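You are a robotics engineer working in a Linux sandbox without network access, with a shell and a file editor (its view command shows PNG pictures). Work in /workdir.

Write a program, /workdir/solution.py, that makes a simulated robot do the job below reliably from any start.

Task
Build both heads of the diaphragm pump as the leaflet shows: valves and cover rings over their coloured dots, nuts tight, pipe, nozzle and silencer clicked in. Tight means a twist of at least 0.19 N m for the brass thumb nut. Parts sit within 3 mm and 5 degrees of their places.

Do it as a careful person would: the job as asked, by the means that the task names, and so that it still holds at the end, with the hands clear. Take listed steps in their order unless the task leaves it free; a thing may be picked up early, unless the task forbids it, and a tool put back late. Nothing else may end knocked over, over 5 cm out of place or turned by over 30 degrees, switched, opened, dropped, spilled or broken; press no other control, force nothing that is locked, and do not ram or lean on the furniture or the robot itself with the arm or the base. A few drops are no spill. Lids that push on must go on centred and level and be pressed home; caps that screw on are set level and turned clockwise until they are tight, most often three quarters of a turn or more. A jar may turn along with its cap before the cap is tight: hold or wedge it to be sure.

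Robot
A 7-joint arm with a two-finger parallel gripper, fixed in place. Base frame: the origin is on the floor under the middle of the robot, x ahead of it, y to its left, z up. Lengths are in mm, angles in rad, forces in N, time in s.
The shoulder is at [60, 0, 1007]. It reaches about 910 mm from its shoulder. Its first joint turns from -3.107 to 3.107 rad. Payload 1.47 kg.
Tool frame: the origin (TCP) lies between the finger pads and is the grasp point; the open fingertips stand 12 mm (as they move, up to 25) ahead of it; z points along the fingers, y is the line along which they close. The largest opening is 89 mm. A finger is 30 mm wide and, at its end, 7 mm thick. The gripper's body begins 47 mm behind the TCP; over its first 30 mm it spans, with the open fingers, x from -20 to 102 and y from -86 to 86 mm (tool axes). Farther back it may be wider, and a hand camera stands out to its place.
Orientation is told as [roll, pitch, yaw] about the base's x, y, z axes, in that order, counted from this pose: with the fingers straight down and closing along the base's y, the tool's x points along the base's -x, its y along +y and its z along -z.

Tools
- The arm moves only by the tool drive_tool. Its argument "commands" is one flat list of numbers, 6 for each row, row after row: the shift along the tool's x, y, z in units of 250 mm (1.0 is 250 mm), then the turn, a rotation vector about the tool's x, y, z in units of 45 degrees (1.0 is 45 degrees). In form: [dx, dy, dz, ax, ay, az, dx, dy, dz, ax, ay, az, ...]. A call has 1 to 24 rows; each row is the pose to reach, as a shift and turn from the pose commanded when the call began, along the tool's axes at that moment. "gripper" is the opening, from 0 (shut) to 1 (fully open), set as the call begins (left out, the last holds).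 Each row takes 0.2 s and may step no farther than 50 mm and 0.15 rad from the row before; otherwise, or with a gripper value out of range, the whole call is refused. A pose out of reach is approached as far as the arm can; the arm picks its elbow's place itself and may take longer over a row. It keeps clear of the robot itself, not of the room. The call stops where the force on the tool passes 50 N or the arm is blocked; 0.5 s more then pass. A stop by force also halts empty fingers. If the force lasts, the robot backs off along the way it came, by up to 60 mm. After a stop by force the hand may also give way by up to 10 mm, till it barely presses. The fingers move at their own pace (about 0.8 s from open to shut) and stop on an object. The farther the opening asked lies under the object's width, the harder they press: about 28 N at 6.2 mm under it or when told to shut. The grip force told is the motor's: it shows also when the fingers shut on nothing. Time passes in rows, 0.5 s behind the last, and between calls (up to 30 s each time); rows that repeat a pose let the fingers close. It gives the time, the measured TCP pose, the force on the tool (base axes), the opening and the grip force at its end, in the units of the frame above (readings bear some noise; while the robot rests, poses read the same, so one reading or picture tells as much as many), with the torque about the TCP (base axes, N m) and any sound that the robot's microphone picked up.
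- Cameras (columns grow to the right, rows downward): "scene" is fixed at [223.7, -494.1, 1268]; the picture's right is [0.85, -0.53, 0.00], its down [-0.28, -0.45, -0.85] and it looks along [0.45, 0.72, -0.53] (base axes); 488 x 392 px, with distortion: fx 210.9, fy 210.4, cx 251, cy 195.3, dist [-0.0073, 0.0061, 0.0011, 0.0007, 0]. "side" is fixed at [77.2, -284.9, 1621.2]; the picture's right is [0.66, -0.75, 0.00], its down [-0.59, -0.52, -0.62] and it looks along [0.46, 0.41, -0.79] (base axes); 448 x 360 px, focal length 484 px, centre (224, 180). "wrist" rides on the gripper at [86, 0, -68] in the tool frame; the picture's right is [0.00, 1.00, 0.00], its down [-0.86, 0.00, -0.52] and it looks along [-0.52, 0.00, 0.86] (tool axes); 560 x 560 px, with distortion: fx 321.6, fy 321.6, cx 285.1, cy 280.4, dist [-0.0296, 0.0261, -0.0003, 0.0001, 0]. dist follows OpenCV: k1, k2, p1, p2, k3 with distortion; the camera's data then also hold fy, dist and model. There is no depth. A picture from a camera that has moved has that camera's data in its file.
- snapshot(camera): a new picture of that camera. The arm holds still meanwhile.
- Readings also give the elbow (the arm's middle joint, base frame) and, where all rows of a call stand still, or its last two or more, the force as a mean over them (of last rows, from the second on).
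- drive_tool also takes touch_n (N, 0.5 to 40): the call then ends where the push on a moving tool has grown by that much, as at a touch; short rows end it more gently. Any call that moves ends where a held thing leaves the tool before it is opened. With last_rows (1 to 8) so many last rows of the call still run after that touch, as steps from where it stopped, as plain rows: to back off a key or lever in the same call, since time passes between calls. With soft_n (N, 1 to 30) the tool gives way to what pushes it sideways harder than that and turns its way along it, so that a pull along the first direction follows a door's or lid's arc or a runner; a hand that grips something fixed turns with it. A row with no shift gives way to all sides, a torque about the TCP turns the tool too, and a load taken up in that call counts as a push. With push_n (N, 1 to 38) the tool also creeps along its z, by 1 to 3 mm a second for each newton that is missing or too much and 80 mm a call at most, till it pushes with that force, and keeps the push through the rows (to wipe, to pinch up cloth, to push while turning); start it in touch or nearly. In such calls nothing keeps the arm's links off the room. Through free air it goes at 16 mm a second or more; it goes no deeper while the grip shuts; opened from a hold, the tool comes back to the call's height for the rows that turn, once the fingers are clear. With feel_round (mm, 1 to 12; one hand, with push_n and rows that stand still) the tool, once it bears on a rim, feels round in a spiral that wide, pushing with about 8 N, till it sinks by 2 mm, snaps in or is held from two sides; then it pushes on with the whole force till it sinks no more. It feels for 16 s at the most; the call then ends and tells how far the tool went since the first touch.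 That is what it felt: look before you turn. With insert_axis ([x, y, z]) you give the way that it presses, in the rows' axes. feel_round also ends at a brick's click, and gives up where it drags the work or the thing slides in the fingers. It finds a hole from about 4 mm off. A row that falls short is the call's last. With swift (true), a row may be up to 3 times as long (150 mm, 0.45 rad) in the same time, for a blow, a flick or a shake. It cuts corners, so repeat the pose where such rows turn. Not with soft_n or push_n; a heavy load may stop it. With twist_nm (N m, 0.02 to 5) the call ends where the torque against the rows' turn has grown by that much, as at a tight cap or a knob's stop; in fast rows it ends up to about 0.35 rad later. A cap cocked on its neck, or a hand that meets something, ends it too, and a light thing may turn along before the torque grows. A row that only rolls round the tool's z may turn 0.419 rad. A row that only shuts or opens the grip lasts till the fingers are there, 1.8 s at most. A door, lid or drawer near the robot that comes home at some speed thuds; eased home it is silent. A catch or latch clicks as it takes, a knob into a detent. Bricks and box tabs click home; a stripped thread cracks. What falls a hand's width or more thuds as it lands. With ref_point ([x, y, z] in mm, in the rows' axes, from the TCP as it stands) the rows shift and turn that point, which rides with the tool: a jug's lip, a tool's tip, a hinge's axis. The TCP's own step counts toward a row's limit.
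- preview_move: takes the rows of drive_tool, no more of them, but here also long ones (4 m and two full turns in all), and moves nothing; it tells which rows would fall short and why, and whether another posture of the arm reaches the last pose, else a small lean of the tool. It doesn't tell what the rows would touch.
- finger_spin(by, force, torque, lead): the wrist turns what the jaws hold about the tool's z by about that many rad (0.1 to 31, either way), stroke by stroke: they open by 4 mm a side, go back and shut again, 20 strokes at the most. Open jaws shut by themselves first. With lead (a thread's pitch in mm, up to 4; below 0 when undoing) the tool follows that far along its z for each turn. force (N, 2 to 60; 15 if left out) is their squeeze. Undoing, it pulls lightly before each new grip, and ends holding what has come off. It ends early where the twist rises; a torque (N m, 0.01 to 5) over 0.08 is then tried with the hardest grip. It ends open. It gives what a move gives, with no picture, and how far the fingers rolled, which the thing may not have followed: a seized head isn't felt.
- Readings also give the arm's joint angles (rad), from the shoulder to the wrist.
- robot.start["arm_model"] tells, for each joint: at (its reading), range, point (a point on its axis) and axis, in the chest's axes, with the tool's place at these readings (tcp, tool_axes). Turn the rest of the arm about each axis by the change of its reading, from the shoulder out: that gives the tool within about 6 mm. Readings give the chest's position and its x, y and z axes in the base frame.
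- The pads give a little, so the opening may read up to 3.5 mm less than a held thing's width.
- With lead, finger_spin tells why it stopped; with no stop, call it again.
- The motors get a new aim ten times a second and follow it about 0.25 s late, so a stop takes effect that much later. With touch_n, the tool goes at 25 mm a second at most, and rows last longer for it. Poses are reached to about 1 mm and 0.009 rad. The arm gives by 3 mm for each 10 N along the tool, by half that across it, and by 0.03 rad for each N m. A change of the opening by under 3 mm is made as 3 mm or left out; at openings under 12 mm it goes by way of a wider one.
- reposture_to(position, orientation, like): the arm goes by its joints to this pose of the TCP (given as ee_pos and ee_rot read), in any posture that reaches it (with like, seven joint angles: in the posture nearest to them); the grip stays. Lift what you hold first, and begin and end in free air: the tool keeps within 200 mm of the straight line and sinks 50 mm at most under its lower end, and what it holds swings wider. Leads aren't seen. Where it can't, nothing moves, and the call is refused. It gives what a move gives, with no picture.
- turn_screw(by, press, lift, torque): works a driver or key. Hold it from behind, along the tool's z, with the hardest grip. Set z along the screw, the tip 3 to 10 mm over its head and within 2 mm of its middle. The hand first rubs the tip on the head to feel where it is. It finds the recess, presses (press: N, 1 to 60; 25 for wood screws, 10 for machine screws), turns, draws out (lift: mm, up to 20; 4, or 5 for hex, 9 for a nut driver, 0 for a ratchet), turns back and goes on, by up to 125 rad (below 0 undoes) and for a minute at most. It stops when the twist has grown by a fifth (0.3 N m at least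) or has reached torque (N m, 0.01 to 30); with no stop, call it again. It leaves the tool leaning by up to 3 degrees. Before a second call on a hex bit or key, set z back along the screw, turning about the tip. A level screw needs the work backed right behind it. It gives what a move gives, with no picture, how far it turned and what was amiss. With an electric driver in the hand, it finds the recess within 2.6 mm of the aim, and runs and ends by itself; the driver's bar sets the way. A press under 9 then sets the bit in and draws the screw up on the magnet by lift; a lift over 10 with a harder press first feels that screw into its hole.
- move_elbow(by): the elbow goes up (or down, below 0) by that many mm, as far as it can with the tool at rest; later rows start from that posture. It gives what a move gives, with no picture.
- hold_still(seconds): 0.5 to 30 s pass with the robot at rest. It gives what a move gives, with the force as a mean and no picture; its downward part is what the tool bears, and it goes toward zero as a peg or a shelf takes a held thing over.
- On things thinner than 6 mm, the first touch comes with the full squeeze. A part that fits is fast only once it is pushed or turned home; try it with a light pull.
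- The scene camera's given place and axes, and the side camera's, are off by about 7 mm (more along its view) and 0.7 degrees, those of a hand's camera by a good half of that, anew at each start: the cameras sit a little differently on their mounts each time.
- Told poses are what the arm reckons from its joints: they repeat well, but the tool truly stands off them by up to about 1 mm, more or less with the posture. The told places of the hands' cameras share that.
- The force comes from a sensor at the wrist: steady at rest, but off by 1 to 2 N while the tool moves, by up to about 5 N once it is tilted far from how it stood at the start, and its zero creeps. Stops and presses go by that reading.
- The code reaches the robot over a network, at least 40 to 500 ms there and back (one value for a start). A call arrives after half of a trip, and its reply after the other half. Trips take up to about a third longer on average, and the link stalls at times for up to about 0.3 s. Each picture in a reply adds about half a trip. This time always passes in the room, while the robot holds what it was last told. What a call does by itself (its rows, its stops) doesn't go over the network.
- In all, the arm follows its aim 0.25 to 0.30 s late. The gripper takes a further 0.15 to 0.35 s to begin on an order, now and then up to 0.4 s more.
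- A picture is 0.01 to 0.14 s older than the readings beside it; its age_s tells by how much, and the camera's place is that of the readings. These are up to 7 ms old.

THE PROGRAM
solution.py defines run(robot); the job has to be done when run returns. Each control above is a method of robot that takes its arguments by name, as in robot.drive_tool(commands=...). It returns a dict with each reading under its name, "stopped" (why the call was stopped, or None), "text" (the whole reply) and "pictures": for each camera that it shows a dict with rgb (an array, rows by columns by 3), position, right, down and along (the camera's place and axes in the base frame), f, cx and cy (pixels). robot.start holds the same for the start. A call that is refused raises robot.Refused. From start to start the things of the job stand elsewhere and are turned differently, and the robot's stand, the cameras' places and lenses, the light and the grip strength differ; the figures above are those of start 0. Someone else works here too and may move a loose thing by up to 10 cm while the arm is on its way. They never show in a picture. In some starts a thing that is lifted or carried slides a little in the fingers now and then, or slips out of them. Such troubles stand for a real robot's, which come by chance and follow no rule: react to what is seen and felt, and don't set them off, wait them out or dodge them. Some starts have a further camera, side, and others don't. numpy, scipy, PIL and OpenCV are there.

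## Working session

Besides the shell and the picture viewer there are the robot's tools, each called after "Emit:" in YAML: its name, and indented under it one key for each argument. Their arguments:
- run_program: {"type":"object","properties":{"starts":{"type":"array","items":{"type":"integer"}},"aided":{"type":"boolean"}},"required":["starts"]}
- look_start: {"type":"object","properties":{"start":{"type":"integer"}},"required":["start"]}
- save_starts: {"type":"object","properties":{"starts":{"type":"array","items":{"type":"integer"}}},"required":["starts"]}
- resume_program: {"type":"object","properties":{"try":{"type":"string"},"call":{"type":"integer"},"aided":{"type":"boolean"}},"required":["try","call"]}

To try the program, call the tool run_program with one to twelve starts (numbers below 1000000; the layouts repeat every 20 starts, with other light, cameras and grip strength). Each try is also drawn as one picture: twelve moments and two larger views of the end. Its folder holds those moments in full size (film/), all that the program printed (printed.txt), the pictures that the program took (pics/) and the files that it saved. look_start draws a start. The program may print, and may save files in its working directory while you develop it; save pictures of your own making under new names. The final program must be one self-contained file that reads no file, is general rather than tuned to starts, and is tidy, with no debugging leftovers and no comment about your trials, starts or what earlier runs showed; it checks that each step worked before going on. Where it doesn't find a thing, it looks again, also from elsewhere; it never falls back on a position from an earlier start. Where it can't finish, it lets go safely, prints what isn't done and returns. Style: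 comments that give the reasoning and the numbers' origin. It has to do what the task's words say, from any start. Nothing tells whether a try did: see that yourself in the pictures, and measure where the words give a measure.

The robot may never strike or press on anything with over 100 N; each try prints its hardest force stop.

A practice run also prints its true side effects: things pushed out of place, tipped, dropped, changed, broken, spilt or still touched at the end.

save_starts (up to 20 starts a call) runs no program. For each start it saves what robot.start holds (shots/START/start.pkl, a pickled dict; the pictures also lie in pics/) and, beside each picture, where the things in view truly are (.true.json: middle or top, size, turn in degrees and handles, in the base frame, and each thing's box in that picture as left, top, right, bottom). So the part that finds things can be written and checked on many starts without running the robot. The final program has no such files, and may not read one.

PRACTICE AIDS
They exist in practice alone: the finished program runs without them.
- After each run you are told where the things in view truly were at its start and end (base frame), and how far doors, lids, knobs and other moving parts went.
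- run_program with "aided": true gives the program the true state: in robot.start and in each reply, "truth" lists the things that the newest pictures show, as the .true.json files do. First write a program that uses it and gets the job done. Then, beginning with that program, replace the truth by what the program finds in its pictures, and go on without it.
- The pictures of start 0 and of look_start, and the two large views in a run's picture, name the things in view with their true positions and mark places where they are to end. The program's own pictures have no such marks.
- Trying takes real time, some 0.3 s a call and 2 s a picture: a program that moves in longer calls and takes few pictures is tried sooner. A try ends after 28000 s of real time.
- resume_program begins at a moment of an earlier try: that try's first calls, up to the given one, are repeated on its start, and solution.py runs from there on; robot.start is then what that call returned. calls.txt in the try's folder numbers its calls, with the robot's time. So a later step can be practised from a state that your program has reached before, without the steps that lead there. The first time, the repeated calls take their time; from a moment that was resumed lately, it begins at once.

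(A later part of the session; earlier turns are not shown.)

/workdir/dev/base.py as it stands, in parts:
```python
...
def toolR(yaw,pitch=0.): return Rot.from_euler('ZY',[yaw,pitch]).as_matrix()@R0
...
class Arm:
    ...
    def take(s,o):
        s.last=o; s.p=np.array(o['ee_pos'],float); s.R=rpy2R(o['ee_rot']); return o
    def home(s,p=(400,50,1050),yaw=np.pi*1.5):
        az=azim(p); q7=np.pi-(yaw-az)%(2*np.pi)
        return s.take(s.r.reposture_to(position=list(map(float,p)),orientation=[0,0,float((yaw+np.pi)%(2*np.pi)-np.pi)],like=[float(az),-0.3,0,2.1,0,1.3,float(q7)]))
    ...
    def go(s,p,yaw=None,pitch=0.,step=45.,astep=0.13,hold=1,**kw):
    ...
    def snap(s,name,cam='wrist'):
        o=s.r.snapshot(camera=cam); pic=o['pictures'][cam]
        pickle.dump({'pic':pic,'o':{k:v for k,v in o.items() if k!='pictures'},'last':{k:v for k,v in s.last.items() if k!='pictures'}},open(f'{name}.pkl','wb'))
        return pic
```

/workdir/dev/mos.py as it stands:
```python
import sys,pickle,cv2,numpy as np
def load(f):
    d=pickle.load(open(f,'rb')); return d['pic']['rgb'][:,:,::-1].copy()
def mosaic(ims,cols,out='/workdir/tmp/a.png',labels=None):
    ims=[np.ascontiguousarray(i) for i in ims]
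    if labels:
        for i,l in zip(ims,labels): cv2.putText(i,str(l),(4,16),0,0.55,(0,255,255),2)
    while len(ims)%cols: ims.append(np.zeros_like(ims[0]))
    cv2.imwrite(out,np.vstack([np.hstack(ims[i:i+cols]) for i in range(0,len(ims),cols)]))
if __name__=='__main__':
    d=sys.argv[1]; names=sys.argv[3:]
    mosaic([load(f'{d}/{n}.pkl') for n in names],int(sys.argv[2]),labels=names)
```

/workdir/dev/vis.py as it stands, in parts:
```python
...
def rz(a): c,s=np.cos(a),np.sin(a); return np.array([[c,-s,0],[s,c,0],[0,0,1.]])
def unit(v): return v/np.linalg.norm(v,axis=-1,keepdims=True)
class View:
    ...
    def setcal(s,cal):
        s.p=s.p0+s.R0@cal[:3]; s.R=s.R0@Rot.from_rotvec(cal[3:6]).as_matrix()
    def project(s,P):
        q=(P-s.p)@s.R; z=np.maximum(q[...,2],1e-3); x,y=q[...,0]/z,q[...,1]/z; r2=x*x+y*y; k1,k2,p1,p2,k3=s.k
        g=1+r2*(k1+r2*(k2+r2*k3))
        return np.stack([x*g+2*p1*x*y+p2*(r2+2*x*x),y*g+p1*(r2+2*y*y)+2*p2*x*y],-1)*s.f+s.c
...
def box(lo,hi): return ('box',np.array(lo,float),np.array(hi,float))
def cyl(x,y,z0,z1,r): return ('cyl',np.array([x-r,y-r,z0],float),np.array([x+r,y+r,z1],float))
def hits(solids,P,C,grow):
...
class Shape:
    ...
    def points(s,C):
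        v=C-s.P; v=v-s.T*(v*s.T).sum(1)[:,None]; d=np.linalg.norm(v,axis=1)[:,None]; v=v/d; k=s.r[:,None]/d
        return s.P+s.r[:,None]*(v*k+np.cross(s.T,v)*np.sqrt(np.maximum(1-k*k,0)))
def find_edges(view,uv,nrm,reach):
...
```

```bash
cd /workdir; cat > dev/dims.py <<'EOF'
import sys; sys.path.insert(0,'/workdir/dev')
from vis import *
from mos import mosaic
import glob,os
np.set_printoptions(precision=2,suppress=True,linewidth=200)
D=dict(cx=84,cy=45,cz=66,hx=55,sy=36,bo=10,bi=4.5,sr=3,sz=128,bx=28,by=44,bh=24,hr=3.8,px=14,pr=7.7,ch=28,ro=11.5,ri=7.7,chr=3.8,
 tx=90,ty=56,tz=16,dx0=-52,dx1=12,dy=28,dro=23,drz=17,dtr=12,dtz=28,six=-52,siy=-27,sir=10,siz=60,nx=76,ny=28,nr=5,nz=50,nfr=9,nfz=22,ppx=31,ppy=-27,pl=41,ppz=51,ppr=6,pcr=10,pcz=22,
 vr=7,vh=20,vi=3.3,nur=12,nuh=15,nui=3.5)
def shapes(d):
    g=type('G',(),d); S={}
    e=rect(g.cx,g.cy,g.cz,8); so=[box((-g.cx,-g.cy,0),(g.cx,g.cy,g.cz)),box((-36,g.cy,0),(36,147,95))]
    for s in(-1,1):
        e+=[ring(s*g.hx,0,g.cz,g.bo),ring(s*g.hx,0,g.cz,g.bi)]
        for t in(-1,1): e+=tube((s*g.hx,t*g.sy,g.cz+4),(s*g.hx,t*g.sy,g.sz-3),g.sr,12); so.append(cyl(s*g.hx,t*g.sy,g.cz,g.sz,g.sr))
    S['case']=Shape(e,so)
    S['block']=Shape(rect(g.bx,g.by,g.bh)+[ring(0,s*g.sy,g.bh,g.hr) for s in(-1,1)]+[ring(s*g.px,0,g.bh,g.pr) for s in(-1,1)],[box((-g.bx,-g.by,0),(g.bx,g.by,g.bh))])
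    S['cover']=Shape(rect(g.bx,g.by,g.ch)+[ring(0,s*g.sy,g.ch,g.chr) for s in(-1,1)]+[ring(s*g.px,0,g.ch,r) for s in(-1,1) for r in(g.ro,g.ri)],[box((-g.bx,-g.by,0),(g.bx,g.by,g.ch))])
    e=rect(g.tx,g.ty,g.tz,5); so=[box((-g.tx,-g.ty,0),(g.tx,g.ty,g.tz))]
    for x in(g.dx0,g.dx1): e+=[ring(x,g.dy,g.drz,g.dro),ring(x,g.dy,g.dtz,g.dtr)]; so+=[cyl(x,g.dy,g.tz,g.dtz,g.dtr)]
    e+=[ring(g.six,g.siy,g.siz,g.sir)]+tube((g.six,g.siy,g.tz+12),(g.six,g.siy,g.siz-4),g.sir); so+=[cyl(g.six,g.siy,g.tz,g.siz,g.sir)]
    e+=[ring(g.nx,g.ny,g.nz,g.nr),ring(g.nx,g.ny,g.nfz,g.nfr)]; so+=[cyl(g.nx,g.ny,g.tz,g.nz,g.nr)]
    e+=tube((g.ppx-25,g.ppy,g.ppz),(g.ppx+25,g.ppy,g.ppz),g.ppr); so+=[box((g.ppx-g.pl-4,g.ppy-g.ppr+2,g.ppz-4),(g.ppx+g.pl+4,g.ppy+g.ppr-2,g.ppz+4))]
    for s in(-1,1): e+=[ring(g.ppx+s*g.pl,g.ppy,g.pcz,g.pcr)]; so+=[cyl(g.ppx+s*g.pl,g.ppy,g.tz,g.ppz,g.ppr)]
    S['tray']=Shape(e,so)
    S['valve']=Shape([ring(0,0,g.vh,g.vr)]+tube((0,0,2),(0,0,g.vh-2),g.vr,8),[cyl(0,0,0,g.vh,g.vr)])
    S['nut']=Shape([ring(0,0,g.nuh,g.nur),ring(0,0,g.nuh,g.nui)],[cyl(0,0,0,g.nuh,g.nur)])
    return S
O=[['case',470.6,-107,10],['block',323,-260,5],['block',304,-88,178],['cover',477,-224,-97],['cover',492,-326,-111],['tray',500,195,-90],['valve',405,187,0],['valve',351,87,0],['valve',337,188,0],['nut',401,251,0],['nut',608,150,0],['nut',654,244,0]]
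D.update(six=-62,dx0=-62,dx1=2,nx=63,ppx=21,cx=83,cy=44)
V={os.path.basename(f)[:-4]:View(pickle.load(open(f,'rb'))['pic']) for f in sorted(glob.glob('/workdir/runs/005_start1/*.pkl'))}
fixed={'bx','by','bh','ch','sz','vr'}
keys=[k for k in D if k not in fixed]
x0=np.r_[np.zeros(6),[D[k] for k in keys],np.ravel([[o[1],o[2],np.radians(o[3])] for o in O]),720.,np.zeros(len(V)*3)]
def unpack(x):
    d=dict(D); d.update(zip(keys,x[6:])); i=6+len(keys); ps=x[i:i+3*len(O)].reshape(-1,3); z=x[i+3*len(O)]
    for j,v in enumerate(V.values()):
        v.setcal(x[:6]); v.p=v.p+x[i+3*len(O)+1+3*j:][:3]
    return shapes(d),ps,z,d
import vis
_ring,_line=ring,line
def ring(x,y,z,r,n=None): return _ring(x,y,z,r,24)
def rect(hx,hy,z,c=4): return vis.rect(hx,hy,z,c,20)
def tube(a,b,r,n=10): return vis.tube(a,b,r,n)
def world(S,o,p,z,v):
    R=rz(p[2]); t=np.r_[p[:2],z]; s=S[o[0]]; C=(v.p-t)@R; P=s.points(C); return P@R.T+t,s.T@R.T,~hits(s.solids,P,C,-0.4)
x=x0.copy()
for it,reach in enumerate([9,6,4,3,2,2,2]):
    S,ps,z,d=unpack(x); obs=[]
    for n,v in V.items():
        for k,(o,p) in enumerate(zip(O,ps)):
            if np.linalg.norm(v.p-np.r_[p[:2],z])>340: continue
            P,T,ok=world(S,o,p,z,v)
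            for k2,(o2,p2) in enumerate(zip(O,ps)):
                if k2!=k: R=rz(p2[2]);t=np.r_[p2[:2],z]; ok&=~hits(S[o2[0]].solids,(P-t)@R,(v.p-t)@R,1.5)
            uv=v.project(P); tg=unit(v.project(P+T*.5)-uv); nr=tg[:,::-1]*[1,-1]
            ok&=(uv>8).all(1)&(uv<552).all(1)&~((uv[:,1]>335)&((uv[:,0]<165)|(uv[:,0]>395)))&((P-v.p)@v.R[:,2]>20)
            if ok.sum()<8: continue
            off,g=find_edges(v,uv[ok],nr[ok],reach); good=g>4; idx=np.where(ok)[0][good]
            obs.append((n,k,idx,uv[idx]+nr[idx]*off[good,None],nr[idx]))
    def res(x):
        S,ps,z,d=unpack(x)
        r=[((V[n].project(world(S,O[k],ps[k],z,V[n])[0][idx])-q)*nr).sum(1) for n,k,idx,q,nr in obs]
        return np.r_[np.concatenate(r),(x-x0)[6:6+len(keys)]*(0.05 if it else 1),x[-3*len(V):]*(3 if it>2 else 20),(x-x0)[6+len(keys):-3*len(V)]*0.01]
    r=least_squares(res,x,loss='cauchy',f_scale=max(0.5,reach/4),max_nfev=6,x_scale='jac'); x=r.x
    print(it,len(r.fun),np.median(abs(r.fun)),x[:3],x[3:6]*1000,flush=True)
S,ps,z,d=unpack(x)
print({k:round(float(v),2) for k,v in d.items()}); print(z,np.c_[ps[:,:2],np.degrees(ps[:,2])].tolist()); print(x[-3*len(V):].reshape(-1,3).T)
pickle.dump((x,d,{n:(v.p,v.R) for n,v in V.items()},ps,z),open('/workdir/tmp/dims.pkl','wb'))
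ims=[]
for n in ['c2','c6','t0','t5']:
    v=V[n]; im=cv2.resize(v.pic['rgb'][:,:,::-1],None,fx=3,fy=3,interpolation=cv2.INTER_CUBIC)
    for o,p in zip(O,ps):
        P,T,ok=world(S,o,p,z,v)
        for u in v.project(P[ok]):
            if abs(u).max()<2000: cv2.circle(im,tuple(int(a) for a in (u+.5)*3),1,(255,0,255),-1)
    ims.append(im[350:1250,250:1250] if n!='t5' else im[450:1350,200:1200])
mosaic(ims,2)
EOF
time python3 dev/dims.py
```

```text
0 10486 1.9769065267750234 [0. 0. 0.] [0. 0. 0.]
1 10285 0.8164441926280577 [ 0.46 -0.18  0.44] [ 0.54  1.71 -5.29]
2 10667 0.6926950770783689 [ 0.46 -0.18  0.44] [ 0.54  1.71 -5.29]
3 10597 0.6528001489648325 [ 0.46 -0.18  0.44] [ 0.54  1.71 -5.29]
4 10469 0.6068205047549038 [ 0.46 -0.18  0.44] [ 0.54  1.71 -5.29]
5 10469 0.6068205047549038 [ 0.46 -0.18  0.44] [ 0.54  1.71 -5.29]
6 10469 0.6068205047549038 [ 0.46 -0.18  0.44] [ 0.54  1.71 -5.29]
{'cx': 87.13, 'cy': 46.67, 'cz': 66.44, 'hx': 55.41, 'sy': 35.92, 'bo': 10.92, 'bi': 4.61, 'sr': 2.27, 'sz': 128.0, 'bx': 28.0, 'by': 44.0, 'bh': 24.0, 'hr': 2.55, 'px': 14.04, 'pr': 6.91, 'ch': 28.0, 'ro': 11.46, 'ri': 7.57, 'chr': 3.23, 'tx': 90.63, 'ty': 56.47, 'tz': 17.17, 'dx0': -62.97, 'dx1': 1.56, 'dy': 28.69, 'dro': 22.92, 'drz': 18.7, 'dtr': 13.13, 'dtz': 27.67, 'six': -62.09, 'siy': -26.99, 'sir': 10.36, 'siz': 59.8, 'nx': 62.7, 'ny': 28.0, 'nr': 3.8, 'nz': 50.48, 'nfr': 9.47, 'nfz': 22.92, 'ppx': 20.81, 'ppy': -27.04, 'pl': 40.9, 'ppz': 49.98, 'ppr': 5.92, 'pcr': 10.11, 'pcz': 20.89, 'vr': 7.0, 'vh': 19.57, 'vi': 3.3, 'nur': 11.96, 'nuh': 15.25, 'nui': 3.19}
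720.3503502766616 [[470.90436003083033, -106.76807270358509, 9.453365005265999], [323.9654212761732, -259.18966577108927, 4.793555052209532], [304.25874584249476, -84.52913303931805, 178.17411945729688], [479.1013622437572, -223.38753342595137, -97.2477885547557], [493.5363794855122, -325.3382418541459, -111.30947635564698], [500.6199678594485, 195.42453771046388, -90.08429284076801], [404.6612031470106, 187.25337808210472, 138943.16627935777], [351.2751760038225, 87.54744550341069, -77.77830951267694], [337.21188368693976, 188.8902294817072, -2493.4377973144583], [401.34948231528114, 252.15272658256143, 3975.5858051557298], [608.5874222883715, 150.21979574114835, -770.5158494437543], [658.5849397746358, 243.95216134288233, -6518.454022016588]]
[[-0.14 -0.08 -0.17  0.05  0.09 -0.03 -0.08 -0.1  -0.04 -0.1   0.07 -0.02 -0.08 -0.02  0.08  0.1  -0.06 -0.02 -0.07 -0.2  -0.11 -0.03  0.14]
 [-0.03  0.02 -0.03 -0.03  0.02 -0.11  0.01  0.05 -0.05 -0.02  0.01  0.04 -0.01 -0.04 -0.21 -0.12 -0.11 -0.16 -0.1  -0.03 -0.13 -0.04  0.06]
 [-0.11 -0.    0.08  0.01 -0.01 -0.02 -0.04 -0.02 -0.01  0.01  0.11 -0.03 -0.09 -0.02 -0.13 -0.21 -0.01 -0.06  0.04  0.04  0.11  0.12  0.04]]
real	0m40.988s
user	0m43.842s
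sys	0m0.375s
```

View /workdir/tmp/a.png

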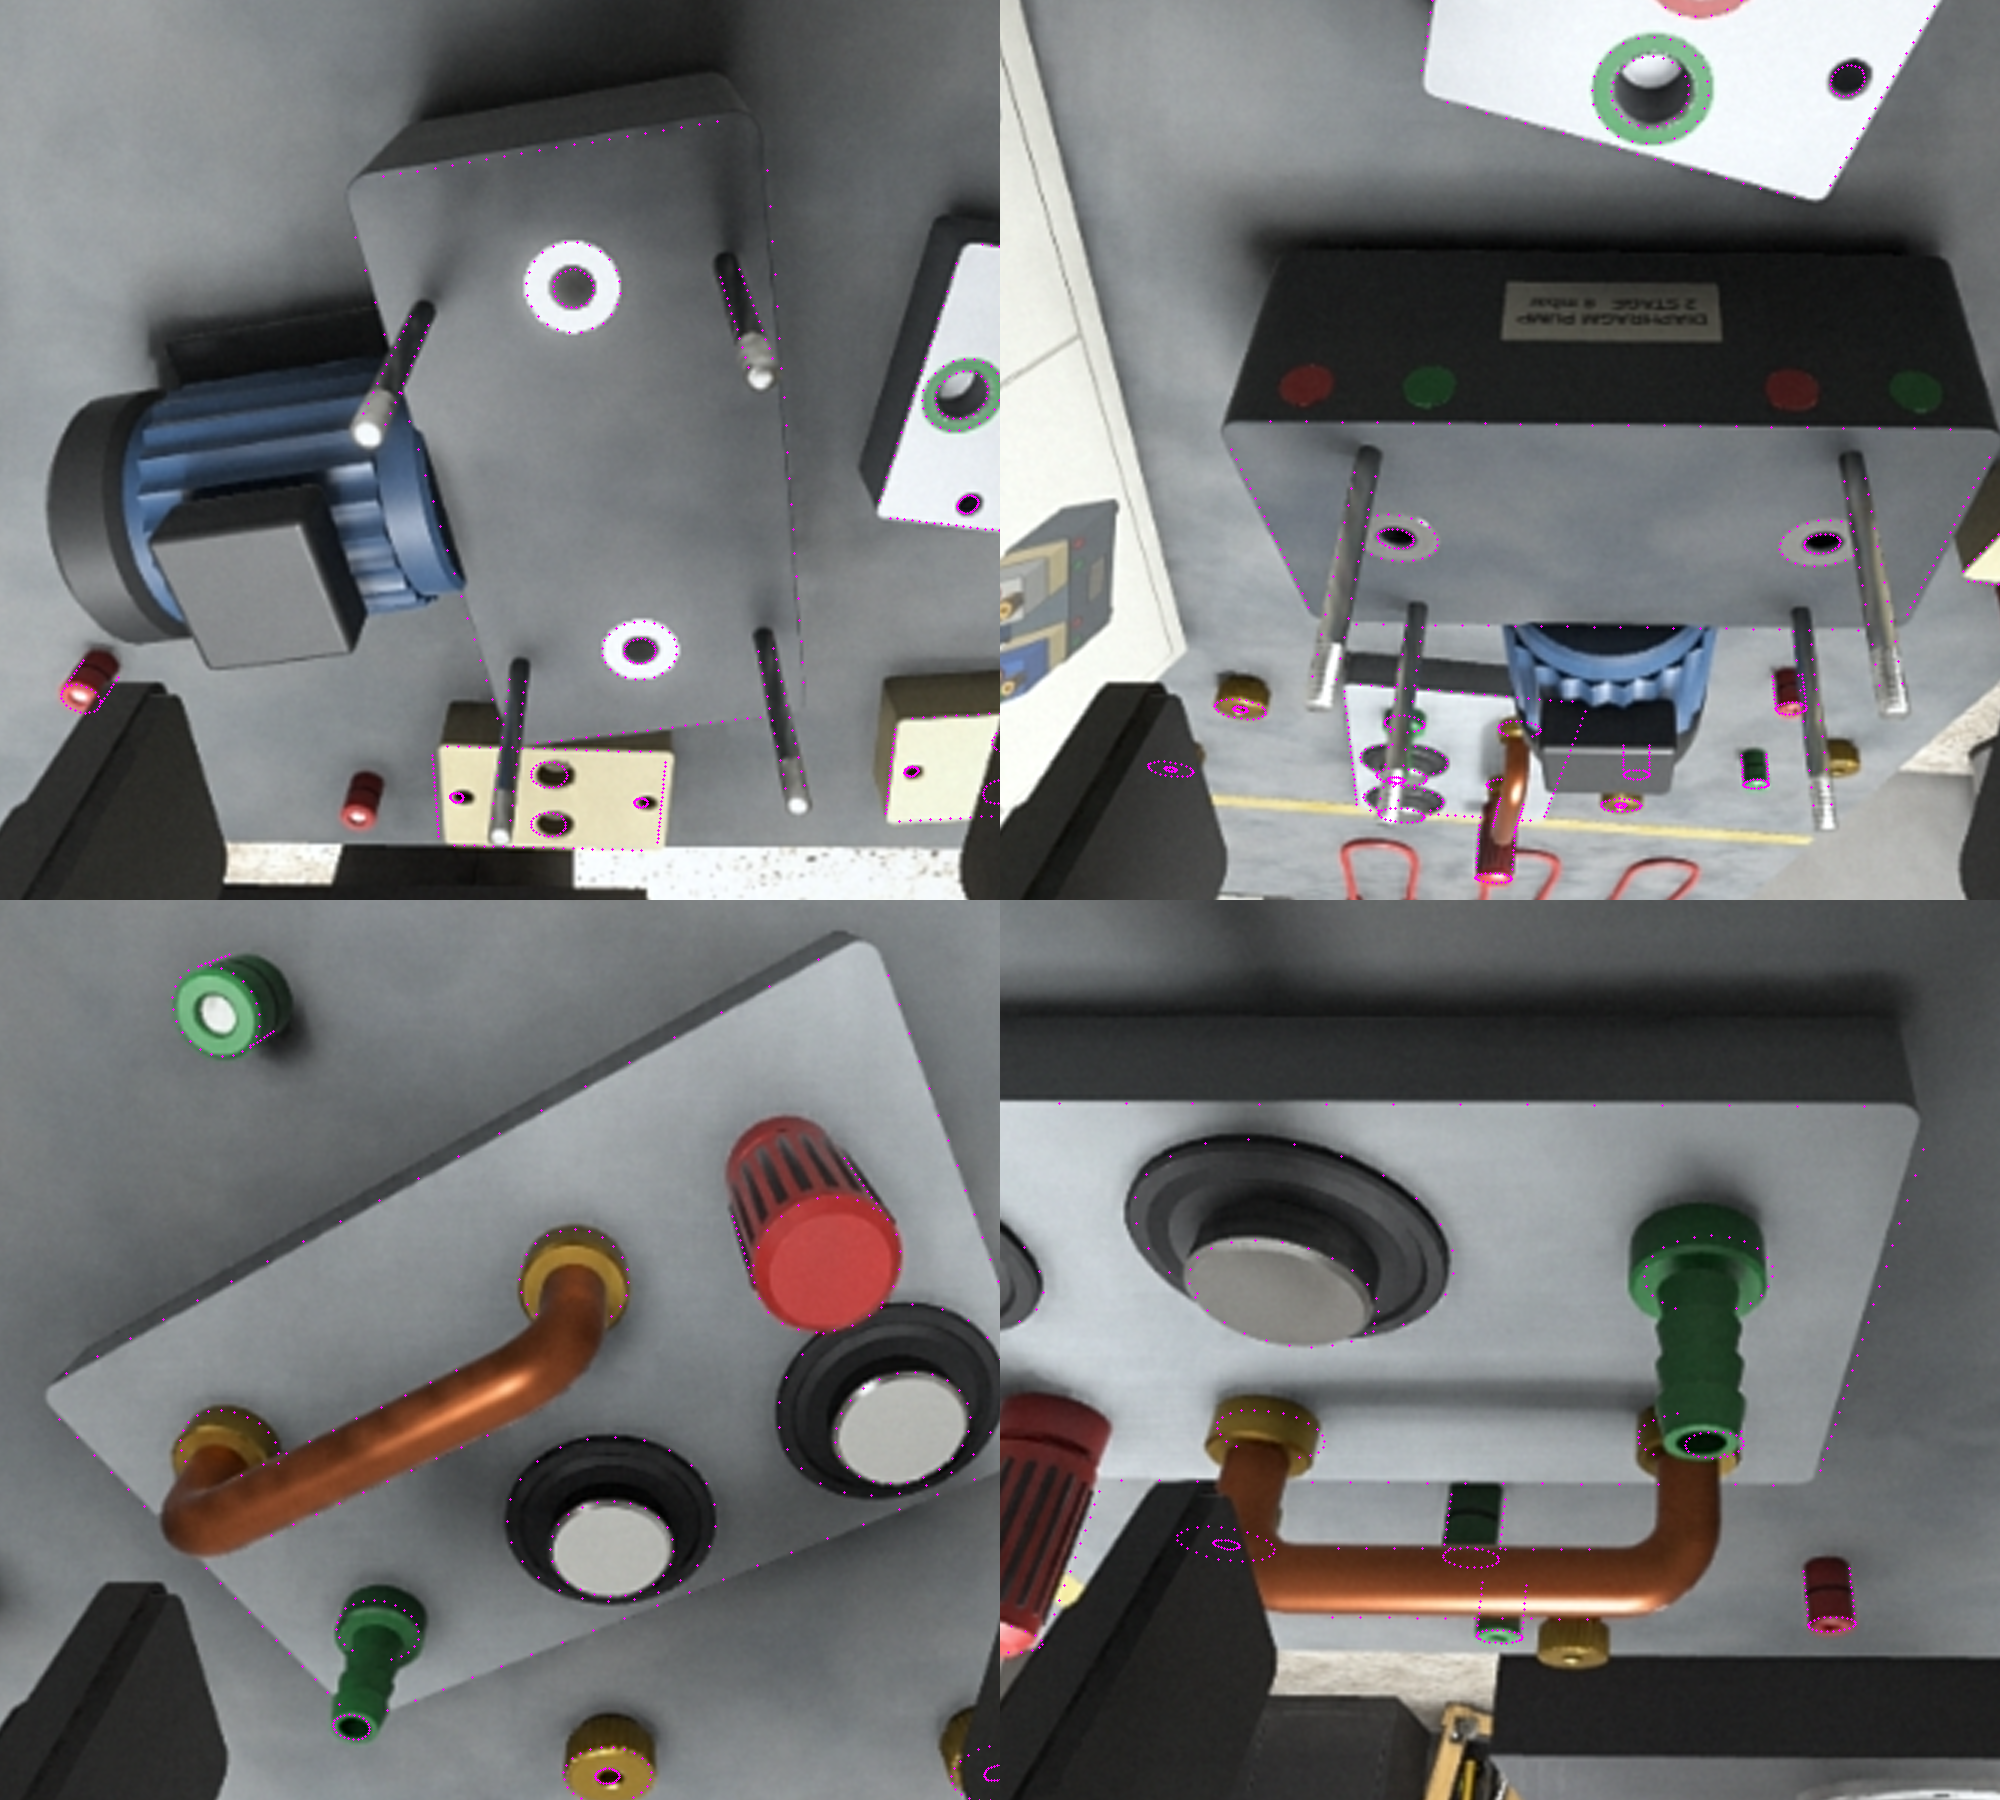

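```bash
cd /workdir; python3 - <<'EOF'
s=open('dev/dims.py').read()
s=s.replace("""    r=least_squares(res,x,loss='cauchy',f_scale=max(0.5,reach/4),max_nfev=6,x_scale='jac'); x=r.x
    print(it,len(r.fun),np.median(abs(r.fun)),x[:3],x[3:6]*1000,flush=True)""","""    r0=res(x); J=np.stack([(res(x+np.eye(len(x))[i]*1e-4)-r0)/1e-4 for i in range(len(x))],1); dx=np.zeros(len(x)); ne=sum(len(o[2]) for o in obs)
    for _ in range(8):
        w=1/(1+((r0+J@dx)/max(0.5,reach/3))**2); w[ne:]=1; dx=-np.linalg.solve(J.T@(J*w[:,None])+np.eye(len(x))*1e-3,J.T@(w*r0))
    for k,o in enumerate(O):
        if o[0] in('valve','nut'): dx[6+len(keys)+3*k+2]=0
    x=x+dx
    print(it,len(r0),np.median(abs(res(x))),x[:3],x[3:6]*1000,flush=True)""")
s=s.replace("[9,6,4,3,2,2,2]","[8,6,4,4,3,3,2,2,2,1.5]").replace("D.update(six","D.update(bo=10,cx=87,cy=46);D.update(six").replace("cx=83,cy=44","").replace("np.c_[ps[:,:2],np.degrees(ps[:,2])].tolist()","np.c_[ps[:,:2],np.degrees(ps[:,2])].round(1).tolist()")
s=s.replace("(0.05 if it else 1)","(0.05 if it>2 else 30)")
open('dev/dims.py','w').write(s)
EOF
sed -i 's/^OFF=0.0/OFF=-0.5/' dev/vis.py; time python3 dev/dims.py
```

```text
0 10508 0.6075428870014505 [1.33 0.09 1.72] [ 2.48 -3.11 -6.01]
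1 10659 0.4744896179637291 [1.39 0.34 1.89] [ 3.74 -3.07 -6.76]
2 10614 0.44470725258359955 [1.4  0.41 1.94] [ 3.98 -3.09 -6.87]
3 10609 0.26077340399308147 [1.38 0.2  1.77] [ 3.05 -3.12 -7.38]
4 10640 0.24010181895941815 [1.42 0.19 1.83] [ 3.05 -3.28 -7.16]
5 10651 0.22868782121321 [1.41 0.18 1.84] [ 3.02 -3.27 -7.18]
6 10641 0.21364445649517264 [1.41 0.23 1.86] [ 3.17 -3.24 -7.2 ]
7 10636 0.21130809873502088 [1.4  0.24 1.87] [ 3.19 -3.23 -7.2 ]
8 10640 0.21135415067492674 [1.41 0.24 1.87] [ 3.19 -3.24 -7.19]
9 10611 0.2022284793743881 [1.41 0.28 1.9 ] [ 3.32 -3.26 -7.15]
{'cx': 87.85, 'cy': 45.93, 'cz': 66.33, 'hx': 55.05, 'sy': 35.49, 'bo': 11.04, 'bi': 5.03, 'sr': 2.75, 'sz': 128.0, 'bx': 28.0, 'by': 44.0, 'bh': 24.0, 'hr': 3.31, 'px': 13.99, 'pr': 7.23, 'ch': 28.0, 'ro': 11.92, 'ri': 7.36, 'chr': 3.58, 'tx': 89.88, 'ty': 55.93, 'tz': 17.18, 'dx0': -61.94, 'dx1': 2.03, 'dy': 28.03, 'dro': 23.14, 'drz': 19.02, 'dtr': 13.09, 'dtz': 27.37, 'six': -61.86, 'siy': -26.98, 'sir': 10.66, 'siz': 59.47, 'nx': 61.96, 'ny': 27.99, 'nr': 3.08, 'nz': 50.44, 'nfr': 9.97, 'nfz': 25.49, 'ppx': 20.99, 'ppy': -26.98, 'pl': 40.98, 'ppz': 49.43, 'ppr': 5.83, 'pcr': 10.06, 'pcz': 21.24, 'vr': 7.0, 'vh': 19.41, 'vi': 3.3, 'nur': 11.97, 'nuh': 14.89, 'nui': 3.28}
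720.3976218723441 [[471.0, -106.7, 9.7], [324.2, -259.0, 4.8], [304.9, -87.1, 178.1], [478.8, -222.9, -97.1], [493.0, -324.9, -111.4], [501.1, 195.9, -90.0], [405.9, 187.4, 0.0], [351.9, 87.7, 0.0], [338.5, 189.0, 0.0], [402.2, 252.0, 0.0], [609.1, 151.1, 0.0], [655.3, 244.5, 0.0]]
[[ 0.03  0.14  0.03 -0.13  0.08  0.01 -0.12 -0.13 -0.19  0.2  -0.07  0.24 -0.12 -0.1  -0.    0.16 -0.13 -0.01 -0.08 -0.18  0.12  0.06  0.19]
 [-0.04  0.03 -0.    0.08 -0.05  0.03  0.05  0.06 -0.07  0.13  0.   -0.02 -0.07 -0.16 -0.04 -0.17 -0.04  0.04  0.13  0.17 -0.09 -0.05  0.09]
 [-0.33  0.03 -0.09 -0.08 -0.02  0.24  0.07 -0.07  0.13  0.1   0.08 -0.13 -0.12 -0.12 -0.06 -0.    0.05  0.    0.12 -0.14  0.09  0.08  0.16]]
real	0m36.838s
user	0m38.471s
sys	0m0.156s
```

```bash
cd /workdir; cat dev/base.py > solution.py; cat >> solution.py <<'EOF'
M=np.array([[0,1,0],[-0.8557,0,-0.5175],[-0.5175,0,0.8557]]).T
def run(robot):
    np.set_printoptions(precision=2,suppress=True,linewidth=200)
    a=Arm(robot); a.home()
    a.go([450,100,900],-1.4)
    def pose():
        p=robot.snapshot(camera='wrist')['pictures']['wrist']; R=np.c_[p['right'],p['down'],p['along']]@M.T
        return np.r_[p['position']-R@[86.58,0,-67.48],1000*Rot.from_matrix(R@toolR(-1.4).T).as_rotvec()]
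    last=pose()
    for d in [(0,0,0),(0,0,0),(.5,0,0),(.5,0,0),(-.5,0,0),(0,.5,0),(0,-.5,0),(0,0,-10),(0,0,-10),(1,1,0),(0,0,-10),(0,0,-10),(0,0,10),(0,0,-10),(0,0,0)]:
        dd=toolR(-1.4).T@np.array(d)/250
        o=a.take(robot.drive_tool(commands=[*map(float,dd),0,0,0]*2)); p=pose()
        print(d,p-last,p[:3]-o['ee_pos'],o['contact_force'],o['clock']); last=p
    a.go([400,100,900],-1.4)
    for g in (56,25,14,0):
        o=a.take(robot.drive_tool(commands=[0]*6,gripper=g/89)); print(g,o['finger_gap'],o['grasp_force'],o['clock'],o['ee_pos']); a.snap(f'g{g}')
        a.snap(f's{g}','side')
EOF
```

```text
(no output)
```

Emit:
run_program:
  starts: [1]
  aided: true

```text
start 1: the program ran to its end; ended at 33 s after 46 calls; force stops 0; side effects: none; picture: runs/006_start1/film.png
truly, at the start (base frame, mm): pump crankcase middle [461.0, -58.0, 784.0], turned 10.0 degrees; black diaphragm middle [528.0, 257.0, 736.0], turned -90.0 degrees; cream valve block middle [323.0, -260.0, 732.0], turned 5.0 degrees; green check valve middle [405.0, 187.0, 730.0], turned -120.0 degrees; red check valve middle [351.0, 87.0, 730.0], turned -10.0 degrees; blue head cover middle [492.0, -326.0, 734.0], turned -111.0 degrees; black diaphragm middle [528.0, 193.0, 736.0], turned -90.0 degrees; cream valve block middle [304.0, -88.0, 732.0], turned 178.0 degrees; green check valve middle [337.0, 188.0, 730.0], turned 90.0 degrees; red check valve middle [287.0, -8.0, 730.0], turned -11.0 degrees; silver head cover middle [477.0, -224.0, 734.0], turned -97.0 degrees; brass thumb nut middle [654.0, 244.0, 727.0], turned 161.0 degrees; brass thumb nut middle [608.0, 150.0, 727.0], turned -106.0 degrees; brass thumb nut middle [401.0, 251.0, 727.0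], turned -159.0 degrees; brass thumb nut middle [297.0, 168.0, 727.0], turned -117.0 degrees; copper bridge pipe middle [473.0, 174.0, 751.0], turned -90.0 degrees
truly, at the end (base frame, mm): pump crankcase middle [461.0, -58.0, 784.0], turned 10.0 degrees; black diaphragm middle [528.0, 257.0, 736.0], turned -90.0 degrees; cream valve block middle [323.0, -260.0, 732.0], turned 5.0 degrees; green check valve middle [405.0, 187.0, 730.0], turned -120.0 degrees; red check valve middle [351.0, 87.0, 730.0], turned -10.0 degrees; blue head cover middle [492.0, -326.0, 734.0], turned -111.0 degrees; black diaphragm middle [528.0, 193.0, 736.0], turned -90.0 degrees; cream valve block middle [304.0, -88.0, 732.0], turned 178.0 degrees; green check valve middle [337.0, 188.0, 730.0], turned 90.0 degrees; red check valve middle [287.0, -8.0, 730.0], turned -11.0 degrees; silver head cover middle [477.0, -224.0, 734.0], turned -97.0 degrees; brass thumb nut middle [654.0, 244.0, 727.0], turned 161.0 degrees; brass thumb nut middle [608.0, 150.0, 727.0], turned -106.0 degrees; brass thumb nut middle [401.0, 251.0, 727.0], turned -159.0 degrees; brass thumb nut middle [297.0, 168.0, 727.0], turned -117.0 degrees; copper bridge pipe middle [473.0, 174.0, 751.0], turned -90.0 degrees
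(0, 0, 0) [-0.01 -0.1   0.08  0.25 -0.43 -0.44] [1.2  0.45 1.  ] [-0.1, -0.3, 0.1] 5.3
(0, 0, 0) [ 0.    0.    0.   -0.01  0.05  0.05] [1.2  0.45 1.1 ] [-0.2, 0.1, 0.2] 6.6
(0.5, 0, 0) [0.   0.   0.   0.   0.03 0.04] [1.2  0.45 1.1 ] [-0.1, 0.0, 0.0] 7.9
(0.5, 0, 0) [ 0.77 -0.28 -0.13  0.23  0.48  0.08] [1.07 0.87 1.07] [-0.1, 0.1, 0.0] 9.2
(-0.5, 0, 0) [-0.84  0.4   0.11 -0.02 -0.56  0.31] [1.23 0.27 0.88] [0.1, -0.1, -0.2] 10.6
(0, 0.5, 0) [-0.01  0.    0.   -0.01  0.09 -0.07] [1.22 0.37 0.88] [-0.3, 0.1, -0.1] 11.9
(0, -0.5, 0) [0. 0. 0. 0. 0. 0.] [1.22 0.37 0.88] [-0.2, 0.0, 0.1] 13.2
(0, 0, -10) [  0.13  -0.89 -10.13   0.1    0.86  -0.21] [1.25 0.58 0.95] [-0.2, 0.0, 0.3] 14.5
(0, 0, -10) [ 0.41  0.29 -9.88 -0.09 -0.38 -0.19] [1.26 0.67 1.17] [-0.2, 0.0, 0.3] 15.8
(1, 1, 0) [ 0.95  1.78  0.03 -0.39 -0.01  0.46] [1.5  0.75 1.2 ] [0.0, -0.1, 0.1] 17.2
(0, 0, -10) [  0.11  -0.87 -10.33   0.43  -0.19  -0.01] [1.11 0.78 1.17] [-0.2, 0.0, 0.0] 18.5
(0, 0, -10) [-0.45  0.58 -9.99 -0.23  0.5  -0.19] [1.16 0.57 1.08] [0.1, 0.0, 0.0] 19.8
(0, 0, 10) [ 0.66 -0.5  10.1   0.14 -0.74  0.1 ] [1.32 0.66 1.08] [-0.3, 0.2, -0.2] 21.1
(0, 0, -10) [-0.69  0.8  -9.78 -0.22  0.16  0.28] [1.43 0.76 1.1 ] [-0.1, -0.2, -0.1] 22.4
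(0, 0, 0) [ 0.   -0.    0.1   0.04 -0.19 -0.12] [1.34 0.76 1.  ] [0.1, 0.0, -0.2] 23.8
56 56.0 0.1 26.8 [400.0, 99.5, 899.7]
25 24.8 0.1 28.7 [400.0, 99.5, 899.7]
14 14.0 0.0 30.5 [400.0, 99.5, 899.7]
0 0.0 22.1 32.3 [400.0, 99.5, 899.7]
```

```bash
cd /workdir; d=$(ls -d runs/* | tail -1); cat $d/printed.txt; python3 - <<EOF
import sys; sys.path.insert(0,'dev')
from mos import *
mosaic([load(f'$d/g{g}.pkl')[220:] for g in (56,25,14,0)],2)
EOF
```

```text
(0, 0, 0) [-0.01 -0.1   0.08  0.25 -0.43 -0.44] [1.2  0.45 1.  ] [-0.1, -0.3, 0.1] 5.3
(0, 0, 0) [ 0.    0.    0.   -0.01  0.05  0.05] [1.2  0.45 1.1 ] [-0.2, 0.1, 0.2] 6.6
(0.5, 0, 0) [0.   0.   0.   0.   0.03 0.04] [1.2  0.45 1.1 ] [-0.1, 0.0, 0.0] 7.9
(0.5, 0, 0) [ 0.77 -0.28 -0.13  0.23  0.48  0.08] [1.07 0.87 1.07] [-0.1, 0.1, 0.0] 9.2
(-0.5, 0, 0) [-0.84  0.4   0.11 -0.02 -0.56  0.31] [1.23 0.27 0.88] [0.1, -0.1, -0.2] 10.6
(0, 0.5, 0) [-0.01  0.    0.   -0.01  0.09 -0.07] [1.22 0.37 0.88] [-0.3, 0.1, -0.1] 11.9
(0, -0.5, 0) [0. 0. 0. 0. 0. 0.] [1.22 0.37 0.88] [-0.2, 0.0, 0.1] 13.2
(0, 0, -10) [  0.13  -0.89 -10.13   0.1    0.86  -0.21] [1.25 0.58 0.95] [-0.2, 0.0, 0.3] 14.5
(0, 0, -10) [ 0.41  0.29 -9.88 -0.09 -0.38 -0.19] [1.26 0.67 1.17] [-0.2, 0.0, 0.3] 15.8
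(1, 1, 0) [ 0.95  1.78  0.03 -0.39 -0.01  0.46] [1.5  0.75 1.2 ] [0.0, -0.1, 0.1] 17.2
(0, 0, -10) [  0.11  -0.87 -10.33   0.43  -0.19  -0.01] [1.11 0.78 1.17] [-0.2, 0.0, 0.0] 18.5
(0, 0, -10) [-0.45  0.58 -9.99 -0.23  0.5  -0.19] [1.16 0.57 1.08] [0.1, 0.0, 0.0] 19.8
(0, 0, 10) [ 0.66 -0.5  10.1   0.14 -0.74  0.1 ] [1.32 0.66 1.08] [-0.3, 0.2, -0.2] 21.1
(0, 0, -10) [-0.69  0.8  -9.78 -0.22  0.16  0.28] [1.43 0.76 1.1 ] [-0.1, -0.2, -0.1] 22.4
(0, 0, 0) [ 0.   -0.    0.1   0.04 -0.19 -0.12] [1.34 0.76 1.  ] [0.1, 0.0, -0.2] 23.8
56 56.0 0.1 26.8 [400.0, 99.5, 899.7]
25 24.8 0.1 28.7 [400.0, 99.5, 899.7]
14 14.0 0.0 30.5 [400.0, 99.5, 899.7]
0 0.0 22.1 32.3 [400.0, 99.5, 899.7]
```

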